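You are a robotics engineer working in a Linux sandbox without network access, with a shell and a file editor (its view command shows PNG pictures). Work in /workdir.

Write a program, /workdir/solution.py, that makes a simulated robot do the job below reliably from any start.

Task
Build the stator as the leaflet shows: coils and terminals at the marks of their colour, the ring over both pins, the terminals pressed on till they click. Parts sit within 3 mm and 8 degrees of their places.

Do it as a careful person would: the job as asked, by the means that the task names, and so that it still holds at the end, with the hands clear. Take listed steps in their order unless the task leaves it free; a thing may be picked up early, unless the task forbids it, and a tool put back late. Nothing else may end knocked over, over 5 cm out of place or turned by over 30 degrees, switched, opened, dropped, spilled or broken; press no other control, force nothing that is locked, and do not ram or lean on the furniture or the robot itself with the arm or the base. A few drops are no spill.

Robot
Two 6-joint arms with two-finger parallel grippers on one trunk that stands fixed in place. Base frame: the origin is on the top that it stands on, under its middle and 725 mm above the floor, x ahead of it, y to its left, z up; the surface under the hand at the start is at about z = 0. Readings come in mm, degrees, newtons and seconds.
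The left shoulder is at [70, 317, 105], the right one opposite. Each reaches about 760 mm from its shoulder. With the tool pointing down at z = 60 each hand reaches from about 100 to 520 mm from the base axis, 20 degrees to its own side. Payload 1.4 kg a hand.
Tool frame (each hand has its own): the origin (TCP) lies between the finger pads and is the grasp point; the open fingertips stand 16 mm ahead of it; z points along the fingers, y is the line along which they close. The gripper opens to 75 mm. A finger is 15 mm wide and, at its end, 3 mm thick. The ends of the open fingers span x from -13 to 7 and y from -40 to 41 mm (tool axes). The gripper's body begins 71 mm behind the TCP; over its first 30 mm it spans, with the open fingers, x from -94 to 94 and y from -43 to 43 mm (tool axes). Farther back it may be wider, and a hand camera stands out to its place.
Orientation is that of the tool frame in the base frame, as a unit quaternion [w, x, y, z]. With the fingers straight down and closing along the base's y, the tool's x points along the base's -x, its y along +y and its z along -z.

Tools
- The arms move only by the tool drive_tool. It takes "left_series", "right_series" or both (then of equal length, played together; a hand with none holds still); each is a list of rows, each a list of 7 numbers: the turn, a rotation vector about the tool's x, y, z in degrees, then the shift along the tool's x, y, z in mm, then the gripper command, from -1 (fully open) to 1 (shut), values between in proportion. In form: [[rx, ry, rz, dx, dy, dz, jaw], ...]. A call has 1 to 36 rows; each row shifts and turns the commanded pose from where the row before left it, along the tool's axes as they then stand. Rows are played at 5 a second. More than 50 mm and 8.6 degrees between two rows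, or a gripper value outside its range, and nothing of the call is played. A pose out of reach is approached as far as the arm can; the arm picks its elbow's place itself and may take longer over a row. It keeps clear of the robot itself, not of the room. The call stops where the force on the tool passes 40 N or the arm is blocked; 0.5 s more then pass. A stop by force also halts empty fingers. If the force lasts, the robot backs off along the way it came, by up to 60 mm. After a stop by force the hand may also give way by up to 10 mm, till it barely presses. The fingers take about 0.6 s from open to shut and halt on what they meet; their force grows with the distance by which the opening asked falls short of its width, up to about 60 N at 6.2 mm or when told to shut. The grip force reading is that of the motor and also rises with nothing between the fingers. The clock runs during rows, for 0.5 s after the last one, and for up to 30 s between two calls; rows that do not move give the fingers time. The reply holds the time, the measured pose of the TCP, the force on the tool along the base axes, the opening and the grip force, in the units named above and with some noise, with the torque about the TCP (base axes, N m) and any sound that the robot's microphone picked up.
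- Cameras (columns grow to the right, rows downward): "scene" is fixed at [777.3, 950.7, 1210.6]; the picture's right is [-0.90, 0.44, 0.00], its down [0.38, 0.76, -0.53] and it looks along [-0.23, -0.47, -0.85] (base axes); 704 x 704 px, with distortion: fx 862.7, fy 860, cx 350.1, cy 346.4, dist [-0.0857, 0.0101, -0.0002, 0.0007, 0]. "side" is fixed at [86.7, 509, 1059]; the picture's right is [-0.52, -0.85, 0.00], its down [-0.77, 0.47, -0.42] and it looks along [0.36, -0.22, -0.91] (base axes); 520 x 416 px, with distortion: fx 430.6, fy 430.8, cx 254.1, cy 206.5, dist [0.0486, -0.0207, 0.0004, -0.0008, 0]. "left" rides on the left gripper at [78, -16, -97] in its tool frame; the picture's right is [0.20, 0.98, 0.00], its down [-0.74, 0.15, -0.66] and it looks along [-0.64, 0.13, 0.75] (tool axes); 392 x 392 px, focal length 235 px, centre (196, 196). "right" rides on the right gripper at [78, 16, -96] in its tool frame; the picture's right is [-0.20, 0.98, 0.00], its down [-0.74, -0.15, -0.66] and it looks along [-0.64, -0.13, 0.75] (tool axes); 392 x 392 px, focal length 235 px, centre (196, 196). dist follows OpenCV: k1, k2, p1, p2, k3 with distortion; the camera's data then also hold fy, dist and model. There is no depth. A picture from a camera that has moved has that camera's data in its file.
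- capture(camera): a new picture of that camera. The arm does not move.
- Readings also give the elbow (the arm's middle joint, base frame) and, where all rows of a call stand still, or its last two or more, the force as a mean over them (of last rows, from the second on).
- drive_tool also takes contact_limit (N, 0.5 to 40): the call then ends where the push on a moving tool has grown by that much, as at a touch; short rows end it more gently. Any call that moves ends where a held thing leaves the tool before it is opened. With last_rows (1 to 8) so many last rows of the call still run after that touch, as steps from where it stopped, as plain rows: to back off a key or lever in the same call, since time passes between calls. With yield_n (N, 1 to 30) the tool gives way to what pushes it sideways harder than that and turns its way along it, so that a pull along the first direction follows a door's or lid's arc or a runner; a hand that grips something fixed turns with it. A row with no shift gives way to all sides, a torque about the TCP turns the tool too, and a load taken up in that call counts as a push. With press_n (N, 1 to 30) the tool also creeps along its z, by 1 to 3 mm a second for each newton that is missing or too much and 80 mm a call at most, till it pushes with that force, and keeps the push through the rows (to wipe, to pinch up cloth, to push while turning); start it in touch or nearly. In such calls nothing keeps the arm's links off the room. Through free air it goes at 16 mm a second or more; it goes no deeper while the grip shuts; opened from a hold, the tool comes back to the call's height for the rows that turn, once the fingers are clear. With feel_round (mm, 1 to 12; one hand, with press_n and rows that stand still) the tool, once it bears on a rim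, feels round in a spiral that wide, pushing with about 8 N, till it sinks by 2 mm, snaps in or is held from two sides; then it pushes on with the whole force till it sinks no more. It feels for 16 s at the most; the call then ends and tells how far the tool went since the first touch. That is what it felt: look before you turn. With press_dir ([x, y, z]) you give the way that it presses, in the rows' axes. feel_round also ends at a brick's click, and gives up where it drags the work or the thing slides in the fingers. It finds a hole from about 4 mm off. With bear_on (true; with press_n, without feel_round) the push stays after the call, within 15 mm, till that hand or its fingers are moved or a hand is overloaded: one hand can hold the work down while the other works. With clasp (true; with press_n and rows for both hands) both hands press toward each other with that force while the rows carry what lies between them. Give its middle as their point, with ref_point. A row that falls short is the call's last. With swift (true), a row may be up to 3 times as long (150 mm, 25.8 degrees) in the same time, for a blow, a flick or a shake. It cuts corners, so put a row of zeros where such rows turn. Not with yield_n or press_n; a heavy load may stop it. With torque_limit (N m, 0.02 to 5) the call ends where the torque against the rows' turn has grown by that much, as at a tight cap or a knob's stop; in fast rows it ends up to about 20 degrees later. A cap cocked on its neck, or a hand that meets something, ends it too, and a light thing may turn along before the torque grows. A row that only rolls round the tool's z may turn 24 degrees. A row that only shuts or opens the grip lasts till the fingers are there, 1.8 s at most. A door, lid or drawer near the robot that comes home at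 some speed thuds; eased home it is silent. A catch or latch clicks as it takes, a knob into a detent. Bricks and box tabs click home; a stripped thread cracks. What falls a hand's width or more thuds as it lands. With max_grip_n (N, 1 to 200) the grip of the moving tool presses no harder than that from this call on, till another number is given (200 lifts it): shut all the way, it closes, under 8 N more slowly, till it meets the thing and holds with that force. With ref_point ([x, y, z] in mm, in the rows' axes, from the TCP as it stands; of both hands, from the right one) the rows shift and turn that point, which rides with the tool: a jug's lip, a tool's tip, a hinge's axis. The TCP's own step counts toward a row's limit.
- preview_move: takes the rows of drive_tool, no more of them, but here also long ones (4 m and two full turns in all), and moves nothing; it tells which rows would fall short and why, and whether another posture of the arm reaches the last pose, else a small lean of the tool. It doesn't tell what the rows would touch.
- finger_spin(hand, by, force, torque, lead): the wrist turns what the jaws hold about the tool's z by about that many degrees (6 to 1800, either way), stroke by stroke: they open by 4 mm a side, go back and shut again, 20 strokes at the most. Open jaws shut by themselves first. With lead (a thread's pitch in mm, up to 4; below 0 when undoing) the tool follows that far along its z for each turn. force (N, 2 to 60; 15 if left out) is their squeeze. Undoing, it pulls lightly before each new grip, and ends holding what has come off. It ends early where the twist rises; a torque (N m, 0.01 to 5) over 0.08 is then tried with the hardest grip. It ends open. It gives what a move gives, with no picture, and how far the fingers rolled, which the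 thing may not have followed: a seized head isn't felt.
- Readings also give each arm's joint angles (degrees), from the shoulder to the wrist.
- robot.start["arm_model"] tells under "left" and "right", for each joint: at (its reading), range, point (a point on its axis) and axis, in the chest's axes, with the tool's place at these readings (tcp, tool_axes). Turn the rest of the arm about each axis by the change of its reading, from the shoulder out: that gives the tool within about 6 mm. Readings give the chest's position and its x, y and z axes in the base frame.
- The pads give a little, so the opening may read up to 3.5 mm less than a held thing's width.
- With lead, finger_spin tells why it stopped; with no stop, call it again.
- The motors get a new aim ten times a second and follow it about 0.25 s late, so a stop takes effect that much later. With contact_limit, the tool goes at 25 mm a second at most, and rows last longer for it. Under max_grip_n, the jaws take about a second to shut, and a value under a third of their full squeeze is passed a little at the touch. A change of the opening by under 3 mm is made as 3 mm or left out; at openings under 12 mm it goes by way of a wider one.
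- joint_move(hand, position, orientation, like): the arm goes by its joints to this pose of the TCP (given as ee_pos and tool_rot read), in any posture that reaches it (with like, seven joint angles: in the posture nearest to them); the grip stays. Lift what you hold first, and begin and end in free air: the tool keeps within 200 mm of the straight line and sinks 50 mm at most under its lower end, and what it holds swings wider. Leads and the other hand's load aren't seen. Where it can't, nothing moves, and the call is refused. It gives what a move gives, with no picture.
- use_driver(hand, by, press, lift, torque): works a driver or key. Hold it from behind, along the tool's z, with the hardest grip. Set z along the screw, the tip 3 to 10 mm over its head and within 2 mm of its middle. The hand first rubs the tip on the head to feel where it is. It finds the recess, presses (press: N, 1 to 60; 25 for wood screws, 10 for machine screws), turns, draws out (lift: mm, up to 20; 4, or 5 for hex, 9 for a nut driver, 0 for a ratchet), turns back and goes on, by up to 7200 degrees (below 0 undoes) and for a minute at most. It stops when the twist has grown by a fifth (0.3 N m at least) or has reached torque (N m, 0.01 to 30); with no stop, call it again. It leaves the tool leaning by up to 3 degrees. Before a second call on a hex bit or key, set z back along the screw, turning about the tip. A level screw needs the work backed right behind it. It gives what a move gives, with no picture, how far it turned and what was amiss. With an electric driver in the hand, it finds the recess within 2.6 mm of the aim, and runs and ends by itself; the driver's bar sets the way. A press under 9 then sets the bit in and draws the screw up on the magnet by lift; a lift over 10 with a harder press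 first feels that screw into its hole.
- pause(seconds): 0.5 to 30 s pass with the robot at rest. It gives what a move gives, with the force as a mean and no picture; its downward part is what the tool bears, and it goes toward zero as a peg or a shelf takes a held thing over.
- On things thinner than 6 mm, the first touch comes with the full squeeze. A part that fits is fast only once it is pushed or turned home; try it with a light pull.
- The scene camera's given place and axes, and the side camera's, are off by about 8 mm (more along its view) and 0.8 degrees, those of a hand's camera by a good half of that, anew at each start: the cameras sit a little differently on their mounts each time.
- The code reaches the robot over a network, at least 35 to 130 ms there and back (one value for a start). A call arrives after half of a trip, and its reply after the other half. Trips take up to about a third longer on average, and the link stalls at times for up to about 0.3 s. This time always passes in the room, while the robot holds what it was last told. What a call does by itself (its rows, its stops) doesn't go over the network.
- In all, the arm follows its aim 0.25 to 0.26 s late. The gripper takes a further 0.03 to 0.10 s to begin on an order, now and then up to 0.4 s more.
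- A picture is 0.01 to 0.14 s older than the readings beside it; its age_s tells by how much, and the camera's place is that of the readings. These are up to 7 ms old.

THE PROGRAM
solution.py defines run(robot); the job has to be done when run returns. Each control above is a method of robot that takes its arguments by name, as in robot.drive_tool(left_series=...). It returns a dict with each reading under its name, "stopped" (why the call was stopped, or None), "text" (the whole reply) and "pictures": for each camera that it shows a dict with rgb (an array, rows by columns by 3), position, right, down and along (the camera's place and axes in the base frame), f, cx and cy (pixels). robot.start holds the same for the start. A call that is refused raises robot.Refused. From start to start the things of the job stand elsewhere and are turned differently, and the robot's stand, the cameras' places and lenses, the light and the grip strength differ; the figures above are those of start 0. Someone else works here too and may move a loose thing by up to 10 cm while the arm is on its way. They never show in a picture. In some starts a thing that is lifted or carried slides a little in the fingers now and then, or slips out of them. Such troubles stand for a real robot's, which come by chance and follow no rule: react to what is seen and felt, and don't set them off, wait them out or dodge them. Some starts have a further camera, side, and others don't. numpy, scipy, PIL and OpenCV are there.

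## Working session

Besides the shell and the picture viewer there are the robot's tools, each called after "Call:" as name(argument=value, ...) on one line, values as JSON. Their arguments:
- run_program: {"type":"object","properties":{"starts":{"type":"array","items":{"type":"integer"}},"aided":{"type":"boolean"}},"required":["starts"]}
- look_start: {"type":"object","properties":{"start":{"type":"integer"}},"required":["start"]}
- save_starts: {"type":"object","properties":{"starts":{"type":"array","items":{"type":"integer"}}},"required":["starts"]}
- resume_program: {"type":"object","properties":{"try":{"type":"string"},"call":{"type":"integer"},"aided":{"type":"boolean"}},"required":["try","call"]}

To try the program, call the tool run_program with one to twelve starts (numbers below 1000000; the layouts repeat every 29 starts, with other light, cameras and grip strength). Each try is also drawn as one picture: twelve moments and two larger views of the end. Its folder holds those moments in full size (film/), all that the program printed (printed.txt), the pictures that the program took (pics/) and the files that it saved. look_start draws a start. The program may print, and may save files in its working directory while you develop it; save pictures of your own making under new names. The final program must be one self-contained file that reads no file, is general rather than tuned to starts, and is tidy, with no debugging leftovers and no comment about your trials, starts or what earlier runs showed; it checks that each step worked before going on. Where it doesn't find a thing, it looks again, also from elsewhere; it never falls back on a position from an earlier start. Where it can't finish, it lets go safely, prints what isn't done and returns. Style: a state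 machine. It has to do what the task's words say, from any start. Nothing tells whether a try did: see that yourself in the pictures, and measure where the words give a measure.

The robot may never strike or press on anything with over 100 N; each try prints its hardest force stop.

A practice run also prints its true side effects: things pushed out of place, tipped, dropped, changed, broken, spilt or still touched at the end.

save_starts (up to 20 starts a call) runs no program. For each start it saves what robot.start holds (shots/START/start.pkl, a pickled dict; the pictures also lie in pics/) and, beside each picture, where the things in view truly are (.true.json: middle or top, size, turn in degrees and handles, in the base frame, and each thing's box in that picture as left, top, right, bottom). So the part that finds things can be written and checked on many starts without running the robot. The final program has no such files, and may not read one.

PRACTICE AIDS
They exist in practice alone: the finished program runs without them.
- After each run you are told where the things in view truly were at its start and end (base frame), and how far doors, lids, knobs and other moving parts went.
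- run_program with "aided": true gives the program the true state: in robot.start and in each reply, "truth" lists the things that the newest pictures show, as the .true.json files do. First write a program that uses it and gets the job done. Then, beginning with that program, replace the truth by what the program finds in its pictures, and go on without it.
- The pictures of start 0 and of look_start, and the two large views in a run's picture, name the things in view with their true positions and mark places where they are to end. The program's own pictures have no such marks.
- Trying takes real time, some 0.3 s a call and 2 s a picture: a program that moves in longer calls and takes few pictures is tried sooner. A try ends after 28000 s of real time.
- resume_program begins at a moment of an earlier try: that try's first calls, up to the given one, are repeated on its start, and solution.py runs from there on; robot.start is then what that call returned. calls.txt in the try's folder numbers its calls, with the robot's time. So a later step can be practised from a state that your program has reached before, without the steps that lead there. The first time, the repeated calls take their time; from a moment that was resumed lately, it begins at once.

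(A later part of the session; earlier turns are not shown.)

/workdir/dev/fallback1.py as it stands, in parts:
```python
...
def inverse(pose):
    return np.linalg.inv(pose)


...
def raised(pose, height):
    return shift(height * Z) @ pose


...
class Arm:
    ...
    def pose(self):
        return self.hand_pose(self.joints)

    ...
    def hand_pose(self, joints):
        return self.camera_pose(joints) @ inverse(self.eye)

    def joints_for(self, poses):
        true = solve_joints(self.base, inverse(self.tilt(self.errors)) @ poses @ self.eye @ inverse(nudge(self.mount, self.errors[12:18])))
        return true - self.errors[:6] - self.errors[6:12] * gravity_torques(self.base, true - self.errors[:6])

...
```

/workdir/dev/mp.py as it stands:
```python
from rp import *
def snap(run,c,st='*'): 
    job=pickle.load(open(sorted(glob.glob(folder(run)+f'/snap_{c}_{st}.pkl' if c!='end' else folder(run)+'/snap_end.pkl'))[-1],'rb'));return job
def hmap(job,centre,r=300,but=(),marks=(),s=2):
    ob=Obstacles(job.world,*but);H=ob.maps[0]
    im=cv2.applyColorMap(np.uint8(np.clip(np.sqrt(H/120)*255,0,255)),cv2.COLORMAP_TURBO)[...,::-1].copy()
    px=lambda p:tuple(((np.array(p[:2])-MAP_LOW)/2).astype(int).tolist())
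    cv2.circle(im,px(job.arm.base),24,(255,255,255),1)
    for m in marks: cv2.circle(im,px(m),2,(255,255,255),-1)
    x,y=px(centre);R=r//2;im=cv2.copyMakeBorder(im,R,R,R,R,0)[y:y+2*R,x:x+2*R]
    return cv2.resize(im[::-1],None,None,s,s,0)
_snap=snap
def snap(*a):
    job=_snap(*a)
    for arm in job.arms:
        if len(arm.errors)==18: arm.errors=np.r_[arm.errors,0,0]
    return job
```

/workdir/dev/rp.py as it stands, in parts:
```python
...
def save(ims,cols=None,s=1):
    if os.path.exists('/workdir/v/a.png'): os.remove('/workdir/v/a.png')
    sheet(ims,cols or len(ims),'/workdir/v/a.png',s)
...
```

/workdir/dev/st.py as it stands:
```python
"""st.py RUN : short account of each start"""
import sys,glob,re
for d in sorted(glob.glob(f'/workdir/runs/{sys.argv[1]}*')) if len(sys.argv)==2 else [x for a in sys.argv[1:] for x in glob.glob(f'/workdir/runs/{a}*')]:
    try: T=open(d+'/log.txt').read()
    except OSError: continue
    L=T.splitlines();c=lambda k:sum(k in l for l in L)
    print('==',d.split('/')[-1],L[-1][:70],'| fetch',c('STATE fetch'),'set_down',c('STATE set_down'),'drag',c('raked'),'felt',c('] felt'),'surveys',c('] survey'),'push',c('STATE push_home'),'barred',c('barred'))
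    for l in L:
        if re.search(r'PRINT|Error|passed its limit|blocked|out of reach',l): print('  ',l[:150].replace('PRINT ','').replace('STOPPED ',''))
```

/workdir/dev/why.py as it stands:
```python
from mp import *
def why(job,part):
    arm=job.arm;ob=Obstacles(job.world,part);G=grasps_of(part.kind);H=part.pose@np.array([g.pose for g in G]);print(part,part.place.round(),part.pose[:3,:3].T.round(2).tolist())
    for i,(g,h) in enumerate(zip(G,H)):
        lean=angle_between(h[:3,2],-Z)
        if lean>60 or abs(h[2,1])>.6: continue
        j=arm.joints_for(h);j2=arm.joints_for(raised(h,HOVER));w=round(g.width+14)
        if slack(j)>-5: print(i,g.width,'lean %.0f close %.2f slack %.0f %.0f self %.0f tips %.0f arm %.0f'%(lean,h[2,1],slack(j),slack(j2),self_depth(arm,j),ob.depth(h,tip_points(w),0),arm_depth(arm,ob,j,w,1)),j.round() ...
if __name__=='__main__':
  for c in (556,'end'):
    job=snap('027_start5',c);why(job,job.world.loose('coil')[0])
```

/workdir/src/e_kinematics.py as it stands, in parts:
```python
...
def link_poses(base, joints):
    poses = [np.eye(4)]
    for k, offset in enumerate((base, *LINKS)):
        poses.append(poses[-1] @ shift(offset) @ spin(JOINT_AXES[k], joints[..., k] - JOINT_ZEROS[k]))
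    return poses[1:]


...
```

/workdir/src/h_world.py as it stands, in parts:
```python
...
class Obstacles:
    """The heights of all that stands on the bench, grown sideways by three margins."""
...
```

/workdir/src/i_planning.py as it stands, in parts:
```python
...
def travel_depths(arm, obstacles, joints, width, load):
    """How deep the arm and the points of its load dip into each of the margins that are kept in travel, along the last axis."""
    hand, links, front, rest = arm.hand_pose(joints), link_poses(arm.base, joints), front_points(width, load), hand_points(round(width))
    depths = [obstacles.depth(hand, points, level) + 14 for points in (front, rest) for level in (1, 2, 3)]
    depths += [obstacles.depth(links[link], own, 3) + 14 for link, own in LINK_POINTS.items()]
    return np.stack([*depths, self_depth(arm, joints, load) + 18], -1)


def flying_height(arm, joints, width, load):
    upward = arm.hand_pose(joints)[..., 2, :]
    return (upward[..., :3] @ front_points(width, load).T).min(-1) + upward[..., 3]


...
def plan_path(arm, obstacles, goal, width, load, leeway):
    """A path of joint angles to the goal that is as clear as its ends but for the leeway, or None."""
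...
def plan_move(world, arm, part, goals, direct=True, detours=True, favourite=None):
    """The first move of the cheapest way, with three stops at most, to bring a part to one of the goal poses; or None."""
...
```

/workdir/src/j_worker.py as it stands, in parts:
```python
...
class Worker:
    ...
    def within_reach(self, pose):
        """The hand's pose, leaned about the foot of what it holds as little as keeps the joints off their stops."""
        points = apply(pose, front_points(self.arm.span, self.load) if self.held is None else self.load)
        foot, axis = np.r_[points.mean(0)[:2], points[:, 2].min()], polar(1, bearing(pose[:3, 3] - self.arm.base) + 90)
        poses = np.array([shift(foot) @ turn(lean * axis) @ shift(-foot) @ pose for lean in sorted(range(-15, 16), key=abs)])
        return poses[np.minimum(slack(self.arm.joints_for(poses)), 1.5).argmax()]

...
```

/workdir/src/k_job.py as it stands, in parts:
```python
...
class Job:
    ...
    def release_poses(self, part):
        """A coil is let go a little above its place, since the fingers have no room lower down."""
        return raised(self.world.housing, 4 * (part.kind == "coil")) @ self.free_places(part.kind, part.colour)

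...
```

Call:
run_program(starts=[9,10,11,12,15,16,18,19])

```text
start 9: the program ran to its end; ended at 1148 s after 867 calls; force stops 0; side effects: none; picture: runs/033_start9/film.png
truly, at the start (base frame, mm): red coil middle [147.0, 46.0, 26.0], turned -163.0 degrees; red coil middle [508.0, -291.0, 31.0], turned -44.0 degrees; yellow coil middle [200.0, -131.0, 31.0], turned -49.0 degrees; yellow coil middle [271.0, -388.0, 26.0], turned -124.0 degrees; blue coil middle [116.0, -111.0, 31.0], turned -49.0 degrees; blue coil middle [558.0, -340.0, 31.0], turned -44.0 degrees; red coil middle [489.0, -412.0, 31.0], turned -44.0 degrees; red coil middle [162.0, -164.0, 31.0], turned -49.0 degrees; yellow coil middle [523.0, -376.0, 31.0], turned -44.0 degrees; yellow coil middle [212.0, 144.0, 26.0], turned -10.0 degrees; blue coil middle [473.0, -327.0, 31.0], turned -44.0 degrees; blue coil middle [403.0, -26.0, 26.0], turned -34.0 degrees; connection ring middle [48.0, 122.0, 13.0], turned -45.0 degrees; red terminal middle [359.0, -471.0, 8.0], turned 108.0 degrees; yellow terminal middle [424.0, -455.0, 8.0], turned 138.0 degrees; blue terminal middle [633.0, -391.0, 8.0], turned -143.0 degrees
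truly, at the end (base frame, mm): red coil middle [317.0, -184.0, 46.0], turned 166.0 degrees; red coil middle [419.0, -211.0, 46.0], turned -15.0 degrees; yellow coil middle [330.0, -235.0, 46.0], turned -135.0 degrees; yellow coil middle [418.0, -184.0, 46.0], turned 15.0 degrees; blue coil middle [354.0, -249.0, 46.0], turned -105.0 degrees; blue coil middle [354.0, -147.0, 46.0], turned 105.0 degrees; red coil middle [405.0, -235.0, 46.0], turned -46.0 degrees; red coil middle [331.0, -161.0, 46.0], turned 135.0 degrees; yellow coil middle [317.0, -211.0, 46.0], turned -165.0 degrees; yellow coil middle [405.0, -161.0, 46.0], turned 45.0 degrees; blue coil middle [381.0, -249.0, 46.0], turned -75.0 degrees; blue coil middle [382.0, -147.0, 46.0], turned 76.0 degrees; connection ring middle [363.0, -193.0, 84.0], turned -45.0 degrees; red terminal middle [317.0, -202.0, 99.0], turned -65.0 degrees; yellow terminal middle [331.0, -234.0, 99.0], turned 120.0 degrees; blue terminal middle [363.0, -249.0, 99.0], turned -178.0 degrees

start 10: the program ran to its end; ended at 953 s after 743 calls; force stops 0; side effects: none; picture: runs/033_start10/film.png
truly, at the start (base frame, mm): red coil middle [285.0, -58.0, 31.0], turned -90.0 degrees; red coil middle [445.0, -383.0, 26.0], turned 107.0 degrees; yellow coil middle [289.0, -178.0, 27.0], turned 16.0 degrees; yellow coil middle [235.0, -478.0, 31.0], turned -90.0 degrees; blue coil middle [235.0, -58.0, 31.0], turned -90.0 degrees; blue coil middle [432.0, -531.0, 26.0], turned -6.0 degrees; red coil middle [235.0, -548.0, 31.0], turned -90.0 degrees; red coil middle [235.0, -128.0, 31.0], turned -90.0 degrees; yellow coil middle [296.0, -635.0, 26.0], turned 46.0 degrees; yellow coil middle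 [451.0, -37.0, 26.0], turned 154.0 degrees; blue coil middle [285.0, -478.0, 31.0], turned -90.0 degrees; blue coil middle [432.0, -145.0, 26.0], turned -160.0 degrees; connection ring middle [217.0, 83.0, 13.0], turned -97.0 degrees; red terminal middle [229.0, -658.0, 8.0], turned 86.0 degrees; yellow terminal middle [183.0, -747.0, 8.0], turned 42.0 degrees; blue terminal middle [402.0, -604.0, 8.0], turned -104.0 degrees
truly, at the end (base frame, mm): red coil middle [320.0, -353.0, 46.0], turned -90.0 degrees; red coil middle [294.0, -254.0, 46.0], turned 120.0 degrees; yellow coil middle [373.0, -300.0, 46.0], turned 0.0 degrees; yellow coil middle [267.0, -300.0, 46.0], turned -180.0 degrees; blue coil middle [346.0, -255.0, 46.0], turned 60.0 degrees; blue coil middle [275.0, -327.0, 46.0], turned -150.0 degrees; red coil middle [320.0, -248.0, 46.0], turned 90.0 degrees; red coil middle [347.0, -346.0, 46.0], turned -60.0 degrees; yellow coil middle [275.0, -273.0, 46.0], turned 150.0 degrees; yellow coil middle [366.0, -326.0, 46.0], turned -31.0 degrees; blue coil middle [366.0, -273.0, 46.0], turned 30.0 degrees; blue coil middle [294.0, -346.0, 46.0], turned -120.0 degrees; connection ring middle [320.0, -292.0, 84.0], turned -90.0 degrees; red terminal middle [281.0, -266.0, 99.0], turned -130.0 degrees; yellow terminal middle [269.0, -299.0, 99.0], turned 109.0 degrees; blue terminal middle [281.0, -332.0, 99.0], turned 96.0 degrees

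start 11: the program ran to its end; ended at 538 s after 204 calls; force stops 0; side effects: none; picture: runs/033_start11/film.png
truly, at the start (base frame, mm): red coil middle [182.0, -14.0, 31.0], turned -88.0 degrees; red coil middle [307.0, -377.0, 28.0], turned -124.0 degrees; yellow coil middle [185.0, -83.0, 31.0], turned -88.0 degrees; yellow coil middle [185.0, -428.0, 31.0], turned -90.0 degrees; blue coil middle [132.0, -15.0, 31.0], turned -88.0 degrees; blue coil middle [370.0, -460.0, 26.0], turned 46.0 degrees; red coil middle [185.0, -498.0, 31.0], turned -90.0 degrees; red coil middle [96.0, -69.0, 27.0], turned 14.0 degrees; yellow coil middle [235.0, -498.0, 31.0], turned -90.0 degrees; yellow coil middle [389.0, -19.0, 26.0], turned -31.0 degrees; blue coil middle [235.0, -428.0, 31.0], turned -90.0 degrees; blue coil middle [326.0, -65.0, 26.0], turned -11.0 degrees; connection ring middle [247.0, 152.0, 13.0], turned -103.0 degrees; red terminal middle [108.0, -562.0, 8.0], turned -65.0 degrees; yellow terminal middle [172.0, -586.0, 8.0], turned -84.0 degrees; blue terminal middle [289.0, -635.0, 8.0], turned 176.0 degrees
truly, at the end (base frame, mm): red coil middle [182.0, -14.0, 31.0], turned -88.0 degrees; red coil middle [269.0, -302.0, 46.0], turned -89.0 degrees; yellow coil middle [185.0, -83.0, 31.0], turned -88.0 degrees; yellow coil middle [185.0, -427.0, 31.0], turned -90.0 degrees; blue coil middle [132.0, -15.0, 31.0], turned -88.0 degrees; blue coil middle [370.0, -460.0, 26.0], turned 46.0 degrees; red coil middle [244.0, -204.0, 46.0], turned 120.0 degrees; red coil middle [94.0, -72.0, 27.0], turned 14.0 degrees; yellow coil middle [235.0, -497.0, 31.0], turned -90.0 degrees; yellow coil middle [389.0, -19.0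, 26.0], turned -31.0 degrees; blue coil middle [235.0, -427.0, 31.0], turned -90.0 degrees; blue coil middle [326.0, -65.0, 26.0], turned -11.0 degrees; connection ring middle [247.0, 152.0, 13.0], turned -103.0 degrees; red terminal middle [108.0, -562.0, 8.0], turned -65.0 degrees; yellow terminal middle [172.0, -586.0, 8.0], turned -84.0 degrees; blue terminal middle [289.0, -635.0, 8.0], turned 176.0 degrees

start 12: the program ran to its end; ended at 1074 s after 779 calls; force stops 0; side effects: none; picture: runs/033_start12/film.png
truly, at the start (base frame, mm): red coil middle [159.0, -130.0, 31.0], turned -45.0 degrees; red coil middle [535.0, -285.0, 26.0], turned -136.0 degrees; yellow coil middle [208.0, -179.0, 31.0], turned -45.0 degrees; yellow coil middle [339.0, -413.0, 26.0], turned -22.0 degrees; blue coil middle [123.0, -166.0, 31.0], turned -45.0 degrees; blue coil middle [592.0, -377.0, 26.0], turned 144.0 degrees; red coil middle [341.0, -585.0, 26.0], turned 41.0 degrees; red coil middle [173.0, -215.0, 31.0], turned -45.0 degrees; yellow coil middle [518.0, -468.0, 31.0], turned -45.0 degrees; yellow coil middle [259.0, -44.0, 26.0], turned 36.0 degrees; blue coil middle [468.0, -419.0, 31.0], turned -45.0 degrees; blue coil middle [333.0, -92.0, 26.0], turned -143.0 degrees; connection ring middle [195.0, 75.0, 13.0], turned 136.0 degrees; red terminal middle [501.0, -662.0, 8.0], turned -105.0 degrees; yellow terminal middle [541.0, -580.0, 8.0], turned -12.0 degrees; blue terminal middle [630.0, -451.0, 8.0], turned 44.0 degrees
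truly, at the end (base frame, mm): red coil middle [318.0, -255.0, 46.0], turned 166.0 degrees; red coil middle [330.0, -232.0, 46.0], turned 135.0 degrees; yellow coil middle [331.0, -306.0, 46.0], turned -135.0 degrees; yellow coil middle [405.0, -232.0, 46.0], turned 46.0 degrees; blue coil middle [354.0, -320.0, 46.0], turned -105.0 degrees; blue coil middle [381.0, -218.0, 46.0], turned 76.0 degrees; red coil middle [418.0, -282.0, 46.0], turned -14.0 degrees; red coil middle [405.0, -306.0, 46.0], turned -45.0 degrees; yellow coil middle [317.0, -282.0, 46.0], turned -164.0 degrees; yellow coil middle [418.0, -255.0, 46.0], turned 16.0 degrees; blue coil middle [382.0, -320.0, 46.0], turned -75.0 degrees; blue coil middle [354.0, -218.0, 46.0], turned 105.0 degrees; connection ring middle [363.0, -263.0, 84.0], turned -45.0 degrees; red terminal middle [317.0, -273.0, 99.0], turned 147.0 degrees; yellow terminal middle [331.0, -304.0, 99.0], turned -138.0 degrees; blue terminal middle [363.0, -319.0, 99.0], turned 125.0 degrees

start 15: the program ran to its end; ended at 914 s after 682 calls; force stops 0; side effects: none; picture: runs/033_start15/film.png
truly, at the start (base frame, mm): red coil middle [185.0, -8.0, 31.0], turned -90.0 degrees; red coil middle [312.0, -423.0, 26.0], turned 45.0 degrees; yellow coil middle [185.0, -78.0, 31.0], turned -90.0 degrees; yellow coil middle [135.0, -428.0, 31.0], turned -90.0 degrees; blue coil middle [135.0, -8.0, 31.0], turned -90.0 degrees; blue coil middle [243.0, -569.0, 26.0], turned 153.0 degrees; red coil middle [135.0, -498.0, 31.0], turned -90.0 degrees; red coil middle [41.0, -111.0, 26.0], turned 21.0 degrees; yellow coil middle [185.0, -498.0, 31.0], turned -90.0 degrees; yellow coil middle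 [326.0, -33.0, 26.0], turned 61.0 degrees; blue coil middle [207.0, -371.0, 27.0], turned 122.0 degrees; blue coil middle [310.0, -109.0, 26.0], turned 65.0 degrees; connection ring middle [181.0, 171.0, 13.0], turned -174.0 degrees; red terminal middle [169.0, -638.0, 8.0], turned 109.0 degrees; yellow terminal middle [174.0, -557.0, 8.0], turned -14.0 degrees; blue terminal middle [374.0, -599.0, 8.0], turned -18.0 degrees
truly, at the end (base frame, mm): red coil middle [220.0, -303.0, 46.0], turned -91.0 degrees; red coil middle [194.0, -204.0, 46.0], turned 121.0 degrees; yellow coil middle [168.0, -250.0, 46.0], turned 180.0 degrees; yellow coil middle [174.0, -224.0, 46.0], turned 150.0 degrees; blue coil middle [174.0, -276.0, 46.0], turned -149.0 degrees; blue coil middle [194.0, -295.0, 46.0], turned -120.0 degrees; red coil middle [246.0, -296.0, 46.0], turned -60.0 degrees; red coil middle [220.0, -198.0, 46.0], turned 90.0 degrees; yellow coil middle [273.0, -249.0, 46.0], turned 0.0 degrees; yellow coil middle [266.0, -276.0, 46.0], turned -31.0 degrees; blue coil middle [266.0, -224.0, 46.0], turned 31.0 degrees; blue coil middle [247.0, -205.0, 46.0], turned 60.0 degrees; connection ring middle [220.0, -243.0, 84.0], turned -90.0 degrees; red terminal middle [181.0, -217.0, 99.0], turned -19.0 degrees; yellow terminal middle [169.0, -250.0, 99.0], turned -42.0 degrees; blue terminal middle [181.0, -283.0, 99.0], turned -68.0 degrees

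start 16: the program ran to its end; ended at 1197 s after 870 calls; force stops 0; side effects: none; picture: runs/033_start16/film.png
truly, at the start (base frame, mm): red coil middle [171.0, -122.0, 31.0], turned -45.0 degrees; red coil middle [532.0, -315.0, 26.0], turned 76.0 degrees; yellow coil middle [221.0, -171.0, 31.0], turned -45.0 degrees; yellow coil middle [265.0, -387.0, 26.0], turned -110.0 degrees; blue coil middle [136.0, -157.0, 31.0], turned -45.0 degrees; blue coil middle [618.0, -320.0, 26.0], turned 41.0 degrees; red coil middle [483.0, -504.0, 31.0], turned -45.0 degrees; red coil middle [215.0, -256.0, 26.0], turned 26.0 degrees; yellow coil middle [518.0, -468.0, 31.0], turned -45.0 degrees; yellow coil middle [207.0, -87.0, 31.0], turned -45.0 degrees; blue coil middle [432.0, -368.0, 26.0], turned 136.0 degrees; blue coil middle [296.0, -61.0, 26.0], turned 161.0 degrees; connection ring middle [119.0, 93.0, 13.0], turned -17.0 degrees; red terminal middle [539.0, -594.0, 8.0], turned -98.0 degrees; yellow terminal middle [647.0, -451.0, 8.0], turned -46.0 degrees; blue terminal middle [687.0, -302.0, 8.0], turned -122.0 degrees
truly, at the end (base frame, mm): red coil middle [404.0, -306.0, 46.0], turned -44.0 degrees; red coil middle [330.0, -232.0, 46.0], turned 135.0 degrees; yellow coil middle [331.0, -306.0, 46.0], turned -134.0 degrees; yellow coil middle [318.0, -282.0, 46.0], turned -165.0 degrees; blue coil middle [354.0, -320.0, 46.0], turned -105.0 degrees; blue coil middle [382.0, -320.0, 46.0], turned -75.0 degrees; red coil middle [418.0, -283.0, 46.0], turned -15.0 degrees; red coil middle [317.0, -255.0, 46.0], turned 166.0 degrees; yellow coil middle [405.0, -232.0, 46.0], turned 45.0 degrees; yellow coil middle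 [418.0, -255.0, 46.0], turned 15.0 degrees; blue coil middle [381.0, -218.0, 46.0], turned 75.0 degrees; blue coil middle [354.0, -218.0, 46.0], turned 104.0 degrees; connection ring middle [363.0, -264.0, 84.0], turned -45.0 degrees; red terminal middle [317.0, -274.0, 99.0], turned 154.0 degrees; yellow terminal middle [332.0, -305.0, 99.0], turned -124.0 degrees; blue terminal middle [364.0, -320.0, 99.0], turned 171.0 degrees

start 18: the program ran to its end; ended at 1014 s after 788 calls; force stops 0; side effects: none; picture: runs/033_start18/film.png
truly, at the start (base frame, mm): red coil middle [155.0, -56.0, 26.0], turned -163.0 degrees; red coil middle [391.0, -457.0, 26.0], turned -111.0 degrees; yellow coil middle [284.0, -178.0, 27.0], turned 166.0 degrees; yellow coil middle [186.0, -365.0, 26.0], turned -171.0 degrees; blue coil middle [235.0, -58.0, 31.0], turned -90.0 degrees; blue coil middle [381.0, -536.0, 27.0], turned 105.0 degrees; red coil middle [169.0, -424.0, 26.0], turned -169.0 degrees; red coil middle [152.0, -202.0, 26.0], turned -108.0 degrees; yellow coil middle [275.0, -592.0, 27.0], turned 83.0 degrees; yellow coil middle [518.0, -135.0, 26.0], turned -137.0 degrees; blue coil middle [285.0, -478.0, 31.0], turned -90.0 degrees; blue coil middle [371.0, -171.0, 27.0], turned 109.0 degrees; connection ring middle [194.0, 111.0, 13.0], turned -155.0 degrees; red terminal middle [105.0, -659.0, 8.0], turned 146.0 degrees; yellow terminal middle [217.0, -706.0, 8.0], turned 109.0 degrees; blue terminal middle [264.0, -648.0, 8.0], turned 47.0 degrees
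truly, at the end (base frame, mm): red coil middle [294.0, -254.0, 46.0], turned 120.0 degrees; red coil middle [346.0, -346.0, 46.0], turned -60.0 degrees; yellow coil middle [373.0, -300.0, 46.0], turned 0.0 degrees; yellow coil middle [267.0, -300.0, 46.0], turned -179.0 degrees; blue coil middle [274.0, -326.0, 46.0], turned -149.0 degrees; blue coil middle [366.0, -273.0, 46.0], turned 30.0 degrees; red coil middle [320.0, -352.0, 46.0], turned -90.0 degrees; red coil middle [319.0, -247.0, 46.0], turned 89.0 degrees; yellow coil middle [275.0, -274.0, 46.0], turned 150.0 degrees; yellow coil middle [366.0, -326.0, 46.0], turned -29.0 degrees; blue coil middle [294.0, -345.0, 46.0], turned -120.0 degrees; blue coil middle [346.0, -254.0, 46.0], turned 60.0 degrees; connection ring middle [320.0, -293.0, 84.0], turned -90.0 degrees; red terminal middle [281.0, -267.0, 99.0], turned 168.0 degrees; yellow terminal middle [269.0, -300.0, 99.0], turned -37.0 degrees; blue terminal middle [281.0, -333.0, 99.0], turned 118.0 degrees

start 19: the program ran to its end; ended at 1112 s after 823 calls; force stops 0; side effects: none; picture: runs/033_start19/film.png
truly, at the start (base frame, mm): red coil middle [285.0, -58.0, 31.0], turned -90.0 degrees; red coil middle [352.0, -478.0, 31.0], turned -94.0 degrees; yellow coil middle [285.0, -128.0, 31.0], turned -90.0 degrees; yellow coil middle [135.0, -469.0, 26.0], turned 54.0 degrees; blue coil middle [235.0, -58.0, 31.0], turned -90.0 degrees; blue coil middle [348.0, -548.0, 31.0], turned -94.0 degrees; red coil middle [178.0, -605.0, 26.0], turned 79.0 degrees; red coil middle [158.0, -206.0, 26.0], turned -109.0 degrees; yellow coil middle [298.0, -545.0, 31.0], turned -94.0 degrees; yellow coil middle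 [335.0, -58.0, 31.0], turned -90.0 degrees; blue coil middle [302.0, -475.0, 31.0], turned -94.0 degrees; blue coil middle [359.0, -175.0, 26.0], turned 3.0 degrees; connection ring middle [345.0, 119.0, 13.0], turned 153.0 degrees; red terminal middle [190.0, -690.0, 8.0], turned 125.0 degrees; yellow terminal middle [248.0, -720.0, 8.0], turned -90.0 degrees; blue terminal middle [281.0, -619.0, 8.0], turned -75.0 degrees
truly, at the end (base frame, mm): red coil middle [320.0, -352.0, 46.0], turned -91.0 degrees; red coil middle [346.0, -346.0, 46.0], turned -60.0 degrees; yellow coil middle [274.0, -273.0, 46.0], turned 150.0 degrees; yellow coil middle [373.0, -300.0, 46.0], turned 0.0 degrees; blue coil middle [347.0, -254.0, 46.0], turned 59.0 degrees; blue coil middle [275.0, -326.0, 46.0], turned -150.0 degrees; red coil middle [294.0, -255.0, 46.0], turned 121.0 degrees; red coil middle [320.0, -248.0, 46.0], turned 90.0 degrees; yellow coil middle [366.0, -327.0, 46.0], turned -29.0 degrees; yellow coil middle [268.0, -300.0, 46.0], turned 180.0 degrees; blue coil middle [294.0, -346.0, 46.0], turned -120.0 degrees; blue coil middle [366.0, -274.0, 46.0], turned 31.0 degrees; connection ring middle [320.0, -293.0, 84.0], turned -90.0 degrees; red terminal middle [281.0, -267.0, 99.0], turned -59.0 degrees; yellow terminal middle [269.0, -300.0, 99.0], turned -46.0 degrees; blue terminal middle [281.0, -333.0, 99.0], turned -109.0 degrees
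```

```bash
cd /workdir/dev; python3 st.py 033 | awk '/^==/{n=0} {if(n++<9)print}'; ./lg 033_start11 100 204 'settle|] housing|opened|lifted|lower' | cut -c1-200 | head -70
```

```text
== 033_start10 [743 953s p135] end real 1024 cpu 198 | fetch 23 set_down 7 drag 0 felt 0 surveys 2 push 0 barred 0
== 033_start11 [204 538s p96] end real 995 cpu 379 | fetch 3 set_down 64 drag 0 felt 0 surveys 5 push 0 barred 0
   [129 214s p33] Trouble: there is no clear way.
   [132 221s p34] Trouble: there is no clear way.
   [135 228s p35] Trouble: there is no clear way.
   [136 228s p36] Trouble: there is no clear way.
   [137 228s p37] Trouble: there is no clear way.
   [138 228s p38] Trouble: there is no clear way.
   [139 228s p39] Trouble: there is no clear way.
   [140 228s p40] Trouble: there is no clear way.
== 033_start12 [779 1074s p143] end real 1240 cpu 260 | fetch 24 set_down 8 drag 0 felt 0 surveys 7 push 0 barred 0
== 033_start15 [682 914s p130] end real 996 cpu 185 | fetch 21 set_down 5 drag 0 felt 0 surveys 4 push 0 barred 0
   [639 857s p120] Trouble: the blue terminal isn't where it was.
== 033_start16 [870 1196s p153] end real 1282 cpu 226 | fetch 27 set_down 9 drag 3 felt 2 surveys 8 push 0 barred 0
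   [523 735s p99] Trouble: the ring has slipped out.
== 033_start18 [788 1014s p145] end real 1058 cpu 206 | fetch 25 set_down 9 drag 0 felt 0 surveys 4 push 0 barred 0
== 033_start19 [823 1112s p167] end real 1114 cpu 212 | fetch 28 set_down 6 drag 0 felt 0 surveys 5 push 0 barred 0
   [420 570s p84] Trouble: the ring isn't where it was.
   [565 766s p111] Trouble: there is no way to take the red terminal.
   [588 802s p118] Trouble: the red terminal can't be made out.
   [611 830s p125] Trouble: the red terminal can't be made out.
   [628 850s p130] Trouble: there is no way to take the red terminal.
   [651 886s p137] Trouble: the red terminal can't be made out.
== 033_start9 [867 1148s p156] end real 1196 cpu 226 | fetch 37 set_down 9 drag 3 felt 0 surveys 3 push 0 barred 4
   [514 682s p96] Trouble: there is no clear way.
   [519 699s p97] Trouble: there is no clear way.
   [524 705s p98] Trouble: there is no clear way.
   [529 712s p99] Trouble: there is no clear way.
   [534 718s p100] Trouble: there is no clear way.
   [539 725s p101] Trouble: there is no clear way.
   [544 732s p102] Trouble: there is no clear way.
   [546 736s p102] Trouble: there is no clear way.
[100 173s p28] hold 112.83 [ 1.2 -0.4 -0.3  1.  -0.2  0.2] 17.90
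[100 173s p28] in hand [ 1.  -0.4  0.3  1.  -0.2  0.2]
[100 173s p28] STATE insert_coil
[104 181s p29] hold 102.91 [ 0.1  0.  -0.4 -0.1 -0.3 -0.1] 17.90
[108 187s p30] hold 111.01 [ 0.2  0.  -0.  -0.2  0.4 -0.5] 17.90
[109 190s p30] lined up [-0.3  1.  34.7  0.1  0.  -0.2]
[111 192s p30] in [-0.2 -0.1  5.6 -0.2  0.  -0.1]
[114 196s p30] STATE check_seat
[115 196s p31] MEASURE red coil [-0.1 -0.2 -0.8  0.5 -0.5  0.4] [63, 62, 26, 17, 0, 0]
[115 196s p31] STATE fetch
[115 196s p31] take red coil [ 93.1 -71.2  34.3] [0. 0. 1.] 13.52 66.31 0.00 grasp 19 None 6.23 [-159.3  133.2  -15.8   39.   -19.4   71.1]
[119 200s p32] take red coil [ 94.2 -71.2  28.4] [0.1 0.  1. ] 14.33 263.77 0.00 grasp 19 None 5.02 [-2.3 -1.  -6.8  1.9 -6.4  0.8]
[119 200s p32] STATE pick_up
[125 212s p32] shut 17.70 58. [0.5 0.6 0.7]
[128 213s p33] hold 226.09 [ 0.3 -0.1  0.1  0.6  0.1 -0.5] 17.70
[128 213s p33] in hand [ 0.8 -0.1  0.5  0.6  0.1 -0.5]
[128 213s p33] STATE set_down
[129 214s p33] PRINT Trouble: there is no clear way.
[129 214s p33] STATE recover
[132 221s p34] hold 250.56 [-0.   0.   0.2 -0.2  0.2 -0.2] 17.70
[132 221s p34] STATE set_down
[132 221s p34] PRINT Trouble: there is no clear way.
[132 221s p34] STATE recover
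[135 228s p35] hold 243.73 [-0.1  0.  -0.1  0.  -0.2 -0. ] 17.70
[135 228s p35] STATE set_down
[135 228s p35] PRINT Trouble: there is no clear way.
[135 228s p35] STATE recover
[136 228s p36] hold 251.78 [-0.  -0.   0.   0.  -0.   0.1] 17.70
[136 228s p36] STATE set_down
[136 228s p36] PRINT Trouble: there is no clear way.
[136 228s p36] STATE recover
[137 228s p37] hold 241.98 [-0.  -0.   0.1 -0.1  0.1  0. ] 17.70
[137 228s p37] STATE set_down
[137 228s p37] PRINT Trouble: there is no clear way.
[137 228s p37] STATE recover
[138 228s p38] hold 245.51 [ 0.1  0.  -0.1  0.  -0.2 -0. ] 17.70
[138 228s p38] STATE set_down
[138 228s p38] PRINT Trouble: there is no clear way.
[138 228s p38] STATE recover
[139 228s p39] hold 243.25 [-0.  -0.  -0.   0.  -0.1  0. ] 17.70
[139 228s p39] STATE set_down
[139 228s p39] PRINT Trouble: there is no clear way.
[139 228s p39] STATE recover
[140 228s p40] hold 241.42 [ 0.   0.   0.1 -0.  -0.1 -0.1] 17.70
[140 228s p40] STATE set_down
[140 228s p40] PRINT Trouble: there is no clear way.
[140 228s p40] STATE recover
[141 228s p41] hold 248.42 [-0.  -0.  -0.   0.1 -0.2  0. ] 17.70
[141 228s p41] STATE set_down
[141 228s p41] PRINT Trouble: there is no clear way.
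[141 228s p41] STATE recover
[142 228s p42] hold 248.10 [-0.   0.   0.  -0.1  0.4  0. ] 17.70
[142 228s p42] STATE set_down
[142 228s p42] PRINT Trouble: there is no clear way.
[142 228s p42] STATE recover
[143 228s p43] hold 249.66 [ 0.  -0.   0.  -0.  -0.   0.1] 17.70
[143 228s p43] STATE set_down
[143 228s p43] PRINT Trouble: there is no clear way.
[143 228s p43] STATE recover
[144 228s p44] hold 243.64 [-0.1 -0.   0.1 -0.   0.1  0. ] 17.70
[144 228s p44] STATE set_down
[144 228s p44] PRINT Trouble: there is no clear way.
[144 228s p44] STATE recover
[145 228s p45] hold 248.50 [ 0.   0.  -0.1 -0.  -0.3  0. ] 17.70
[145 228s p45] STATE set_down
[145 228s p45] PRINT Trouble: there is no clear way.
[145 228s p45] STATE recover
[146 228s p46] hold 253.51 [ 0.   0.   0.   0.  -0.1 -0. ] 17.70
[146 228s p46] STATE set_down
[146 228s p46] PRINT Trouble: there is no clear way.
```

```bash
cd /workdir/dev; cat > q11.py <<'E'
from why import *
np.set_printoptions(linewidth=200,suppress=True)
def diag(job,goal):
    arm,w=job.arm,job.worker;ob=Obstacles(job.world,w.held)
    for n,j in (('start',arm.aim),('goal',goal)):
        print(n,j.round(),arm.hand_pose(j)[:3,3].round(),arm.hand_pose(j)[:3,2].round(1),travel_depths(arm,ob,j,arm.span,w.load).round(),flying_height(arm,j,arm.span,w.load).round())
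    for lee in (1,4,8,16,30): 
        p=plan_path(arm,ob,goal,arm.span,w.load,lee);print(lee,p and np.round(p).tolist())
if __name__=='__main__':
  ims=[]
  for c in (128,135,150):
    job=snap('033_start11',c,'set_down');w=job.worker
    goal=job.arm.joints_for(w.within_reach(raised(job.move.pose,HOVER)@inverse(w.in_hand)));diag(job,goal)
  save([hmap(job,[150,-200],350,marks=[job.arm.pose[:3,3],job.move.pose[:3,3]])])
E
python3 q11.py; ./lg 033_start9 495 600 'settle|] housing|opened|lifted|lower|raked|recover' | cut -c1-200 | head -50
```

```text
start [ 84. -32. 137.  43.   5.  19.] [ 86. -79.  97.] [-0.   0.5 -0.9] [ -25.  -16.  -15.  -87.  -70.  -54. -259. -209.   -9.] 39.0
goal [ 84.  11. 102.  36.   6.   3.] [ 95. 103.  90.] [-0.   0.5 -0.9] [ -18.  -18.  -18.  -47.  -47.  -47. -202. -206. -158.] 32.0
1 None
4 None
8 None
16 None
30 None
start [ 84. -29. 115.  62.   5.  20.] [ 86. -79. 187.] [-0.   0.5 -0.9] [-115. -106. -105. -177. -160. -144. -271. -299.  -51.] 129.0
goal [ 84.  11. 102.  36.   6.   3.] [ 95. 103.  90.] [-0.   0.5 -0.9] [ -18.  -18.  -18.  -47.  -47.  -47. -202. -206. -158.] 32.0
1 None
4 None
8 None
16 None
30 None
start [ 84. -29. 115.  62.   5.  20.] [ 86. -79. 187.] [-0.   0.5 -0.9] [-115. -105. -105. -177. -160. -144. -271. -299.  -51.] 129.0
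goal [ 84.  11. 102.  36.   5.   3.] [ 95. 103.  90.] [-0.   0.5 -0.9] [ -18.  -18.  -18.  -48.  -47.  -47. -203. -206. -158.] 32.0
1 None
4 None
8 None
16 None
30 None
[496 663s p93] hold 92.89 [ 0.1  0.1 -0.2 -0.   0.2 -0.2] 18.00
[497 666s p93] lined up [ 0.3 -0.5 34.2 -0.2 -0.  -0.1]
[499 669s p93] in [-0.2 -0.4  6.6 -0.3 -0.2  0.2]
[502 672s p93] STATE check_seat
[503 672s p94] MEASURE blue coil [-0.2  0.2  0.2 -0.6 -0.1  0. ] [64, 65, 17, 11, 0, 0]
[503 672s p94] STATE check_coils
[510 682s p96] MEASURE red coil [ 1.5 -0.4  0.6  1.1 -2.8 -0.7] [63, 41, 0, 0, 0, 0, 30, 29, 0, 0, 0, 0]
[510 682s p96] MEASURE blue coil [ 0.1 -0.6 -0.6  1.  -0.5  1.1] [52, 0, 0, 0, 0, 0, 69, 62, 63, 0, 0, 0]
[510 682s p96] MEASURE yellow coil [ 0.3 -0.4 -0.1 -0.2 -0.  -0.3] [139, 141, 0, 0, 0, 0, 110, 108, 19, 0, 0, 0]
[510 682s p96] MEASURE yellow coil [ 0.1  0.   0.1  0.5 -0.   0.6] [109, 63, 19, 0, 0, 0, 96, 75, 59, 0, 0, 0]
[510 682s p96] MEASURE red coil [ 0.1  0.4 -0.6  0.2  0.  -0.7] [117, 103, 0, 0, 0, 0, 59, 65, 0, 0, 0, 0]
[510 682s p96] MEASURE blue coil [ 0.4  0.1 -0.3  0.9 -0.1 -0.5] [107, 67, 0, 0, 0, 0, 20, 20, 0, 0, 0, 0]
[510 682s p96] MEASURE blue coil [ 0.1  0.  -0.8 -0.4 -0.9  0. ] [41, 39, 0, 0, 0, 0, 138, 134, 135, 40, 0, 0]
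[510 682s p96] MEASURE red coil [-0.3  0.  -0.3 -0.5 -1.1 -0.2] [72, 30, 0, 0, 0, 0, 156, 157, 142, 109, 0, 0]
[510 682s p96] MEASURE yellow coil [-0.4 -0.2 -0.1 -0.4 -0.1 -0.5] [64, 50, 0, 0, 0, 0, 122, 114, 0, 0, 0, 0]
[510 682s p96] MEASURE blue coil [ 0.4 -0.3 -0.3 -0.9 -0.3  0.4] [115, 86, 0, 0, 0, 0, 33, 33, 0, 0, 0, 0]
[510 682s p96] MEASURE red coil [-0.3 -0.4  0.  -0.8 -0.4  0.8] [53, 0, 0, 0, 0, 0, 109, 92, 21, 0, 0, 0]
[510 682s p96] MEASURE yellow coil [ 0.   0.2 -0.1  0.3  0.   0.1] [45, 0, 0, 0, 0, 0, 108, 73, 42, 0, 0, 0]
[510 682s p96] STATE fetch
[510 682s p96] take ring [ 45.3 116.5   0. ] [0. 0. 1.] 135.36 408.53 0.00 grasp 140 0 0.79 [-299.9  364.6  -92.1    0.1    0.1   41.8]
[511 682s p96] STOPPED a posture is barred [-3.3 -1.7 -3.2]
[512 682s p96] STOPPED a posture is barred [-3.3 -1.7 -3.2]
[513 682s p96] STOPPED a posture is barred [-3.3 -1.7 -3.2]
[514 682s p96] STOPPED a posture is barred [-3.3 -1.7 -3.2]
[514 682s p96] PRINT Trouble: there is no clear way.
[516 695s p96] STATE fetch
[519 699s p97] take ring [ 45.4 117.6   0. ] [ 0. -0.  1.] 135.31 527.61 0.00 grasp 89 0 2.73 [ 28.7  32.8 -77.9  25.3 -38.9 109.1]
[519 699s p97] PRINT Trouble: there is no clear way.
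[521 704s p97] STATE fetch
[524 705s p98] take ring [ 45.7 117.6   0. ] [ 0. -0.  1.] 135.18 503.84 0.00 grasp 89 0 2.72 [ 28.9  31.6 -77.9  25.1 -38.9 109. ]
[524 705s p98] PRINT Trouble: there is no clear way.
[526 710s p98] STATE fetch
[529 712s p99] take ring [ 45.2 117.6   0. ] [ 0. -0.  1.] 135.33 493.29 0.00 grasp 89 0 2.73 [ 28.2  31.7 -77.8  25.2 -38.9 109.2]
[529 712s p99] PRINT Trouble: there is no clear way.
[531 717s p99] STATE fetch
[534 718s p100] take ring [ 45.6 117.5   0. ] [ 0. -0.  1.] 135.31 490.71 0.00 grasp 89 0 2.72 [ 29.   31.6 -77.9  25.2 -38.8 109.1]
[534 718s p100] PRINT Trouble: there is no clear way.
[536 724s p100] STATE fetch
[539 725s p101] take ring [ 45.8 117.6   0.1] [ 0. -0.  1.] 135.27 480.38 0.00 grasp 89 0 2.73 [ 28.8  31.8 -77.8  25.2 -39.  109.1]
[539 725s p101] PRINT Trouble: there is no clear way.
[541 730s p101] STATE fetch
[544 732s p102] take ring [ 46.1 117.6   0. ] [ 0. -0.  1.] 135.26 515.09 0.00 grasp 89 0 2.73 [ 28.9  31.7 -77.9  25.2 -38.9 109.1]
[544 732s p102] PRINT Trouble: there is no clear way.
[546 736s p102] STATE fetch
[546 736s p102] PRINT Trouble: there is no clear way.
[546 736s p102] STATE fetch
[549 739s p103] take ring [ 45.7 117.9   0. ] [ 0. -0.  1.] 135.25 504.90 0.00 grasp 89 0 2.73 [ 28.2  32.  -77.8  25.2 -39.  109.2]
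[549 739s p103] PRINT Trouble: there is no clear way.
[551 744s p103] STATE fetch
[554 745s p104] take ring [ 45.6 117.5   0. ] [ 0. -0.  1.] 135.27 497.55 0.00 grasp 89 0 2.73 [ 28.5  31.2 -77.9  25.2 -39.  109.1]
```

View /workdir/v/a.png

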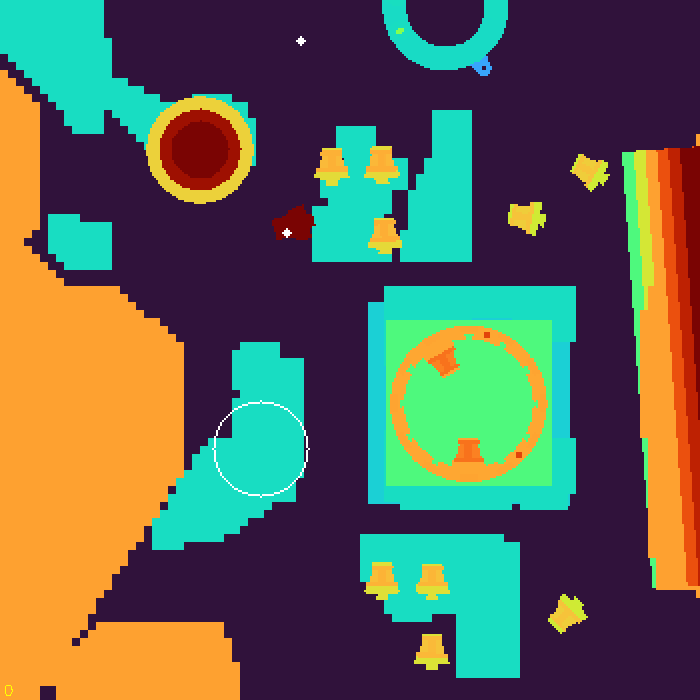

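```bash
cd /workdir/dev; cat > q9.py <<'E'
from q11 import *
L=rec('033_start9')
for c in range(511,515): print(L[c][2]['text'][:420])
job=snap('033_start9',516,'fetch');print(np.round(job.arm.barred))
for j in job.arm.barred:
    lk=link_poses(job.arm.base,j);print([l[:3,3].round().tolist() for l in lk[2:]],job.arm.hand_pose(j)[:3,3].round(),(job.arm.hand_pose(j)@job.arm.eye)[:3,3].round())
job=snap('033_start9',521,'fetch');p=job.part
m=plan_move(job.world,job.arm,p,job.release_poses(p));diag(job,job.arm.joints_for(raised(m.hand,HOVER)))
E
python3 q9.py; ./lg 033_start9 554 640 'settle|] housing|opened|lifted|lower|raked|recover|STATE' | cut -c1-200 | tail -22
```

```text
right hand would fall short: row 18 (row 18: the arm would meet the robot's body; short by 12.0 mm and 1.0 degrees; no clear posture reaches the last pose from here; it does with the tool turned by [29.0, -8.0, -1.0] degrees about the base axes)
right hand would fall short: row 18 (row 18: the arm would meet the robot's body; short by 12.0 mm and 1.0 degrees; no clear posture reaches the last pose from here; it does with the tool turned by [29.0, -8.0, -1.0] degrees about the base axes)
right hand would fall short: row 18 (row 18: the arm would meet the robot's body; short by 12.0 mm and 1.0 degrees; no clear posture reaches the last pose from here; it does with the tool turned by [29.0, -8.0, -1.0] degrees about the base axes)
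right hand would fall short: row 18 (row 18: the arm would meet the robot's body; short by 12.0 mm and 1.0 degrees; no clear posture reaches the last pose from here; it does with the tool turned by [29.0, -8.0, -1.0] degrees about the base axes)
[[  85.   44.   60.   74.    1. -100.]
 [  85.   44.   60.   74.    1. -100.]
 [  85.   44.   60.   74.    1. -100.]
 [  85.   44.   60.   74.    1. -100.]]
[[79.0, -99.0, 296.0], [102.0, 152.0, 298.0], [102.0, 155.0, 224.0], [102.0, 155.0, 224.0]] [ 59. 166.  51.] [ -8. 201. 142.]
[[79.0, -99.0, 296.0], [102.0, 152.0, 298.0], [102.0, 155.0, 224.0], [102.0, 155.0, 224.0]] [ 59. 166.  51.] [ -8. 201. 142.]
[[79.0, -99.0, 296.0], [102.0, 152.0, 298.0], [102.0, 155.0, 224.0], [102.0, 155.0, 224.0]] [ 59. 166.  51.] [ -8. 201. 142.]
[[79.0, -99.0, 296.0], [102.0, 152.0, 298.0], [102.0, 155.0, 224.0], [102.0, 155.0, 224.0]] [ 59. 166.  51.] [ -8. 201. 142.]
start [ 73.  19.  78.  73.  25. -86.] [ 67.  96. 173.] [-0.4  0.2 -0.9] [-127. -121. -115. -146. -143. -140. -294. -271. -104.] 152.0
goal [85. 31. 79. 52.  6. 18.] [ 95. 128.  50.] [-0.1  0.3 -1. ] [ -20.  -20.   -8.  -42.  -39.  -32. -161. -172. -138.] 34.0
1 None
4 None
8 None
16 None
30 None
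[577 774s p108] hold 322.40 [-0.5 -0.3  0.6  0.3  0.3  1.3] 22.00
[577 774s p108] in hand [-0.5 -0.3 -0.   0.3  0.3  1.3]
[581 781s p109] hold 345.72 [-0.  -0.1 -0.  -0.2  0.1  0. ] 22.00
[584 785s p110] hold 328.74 [-0.   0.   0.  -0.  -0.1 -0. ] 22.00
[585 789s p110] lined up [-0.7 -0.1 18.1  0.2 -0.1 -0. ]
[587 791s p110] in [-0.   0.3 -0.3  0.   0.   0.1]
[591 795s p111] MEASURE ring [ 0.3 -0.1  0.2  0.3 -0.2 -0.2] [295, 144, 0, 0, 299]
[591 795s p111] take yellow terminal [ 415.2 -457.9    7.6] [-1.  0. -0.] 53.78 34.92 0.30 grasp 15 None 11.40 [   7.2 -270.   -66.3  -10.6   17.2 -146.9]
[595 803s p112] take yellow terminal [ 414.7 -457.4    7.6] [-1.  0.  0.] -12.97 88.13 0.26 grasp 15 None 9.77 [-0.4  0.4 -0.  -0.  -0.1 -0. ]
[601 812s p112] shut 13.90 53.8 [ 0.  -0.8  0.4]
[604 814s p113] hold 45.52 [ 0.3 -0.2  0.2  0.  -1.2 -0.1] 13.90
[604 814s p113] in hand [ 0.3 -0.2 -0.   0.  -1.2 -0.1]
[608 823s p114] hold 66.64 [-0.   0.2  0.1 -0.   0.5 -0. ] 13.90
[611 826s p114]   down False [ 0.1  0.3 -1.3 -0.  -0.2 -0.2]
[616 831s p115] take yellow terminal [292.5  26.7   7.6] [ 1. -0.  0.] 16.53 90.77 0.25 grasp 9 None 7.32 [ -5.6   1.    2.4 -11.8 -32.3  -0. ]
[619 835s p116] take yellow terminal [291.   27.1   7.6] [ 1. -0.  0.] 27.57 62.84 0.47 grasp 9 None 5.79 [-1.4  0.5 -0.   0.  -0.  -0.3]
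[625 843s p116] shut 13.60 54.1 [-0.3  0.8  1.6]
[628 845s p117] hold 45.00 [ 2.3  0.2  0.1 -0.1 -0.5  0.1] 13.60
[628 845s p117] in hand [ 2.4  0.2 -0.7 -0.1 -0.5  0.1]
[632 852s p118] hold 30.17 [-0.1 -0.4 -0.   0.1  0.1 -0.1] 13.60
[635 855s p118]   down False [-1.   0.8 -0.8  0.3  0.3  0.2]
[640 860s p119] take yellow terminal [289.3  29.6  14. ] [ 0. -0.  1.] -2.70 48.42 0.71 grasp 1 0 0.54 [ 3.9 -0.9  5.2 16.6 42.4 -2.6]
```

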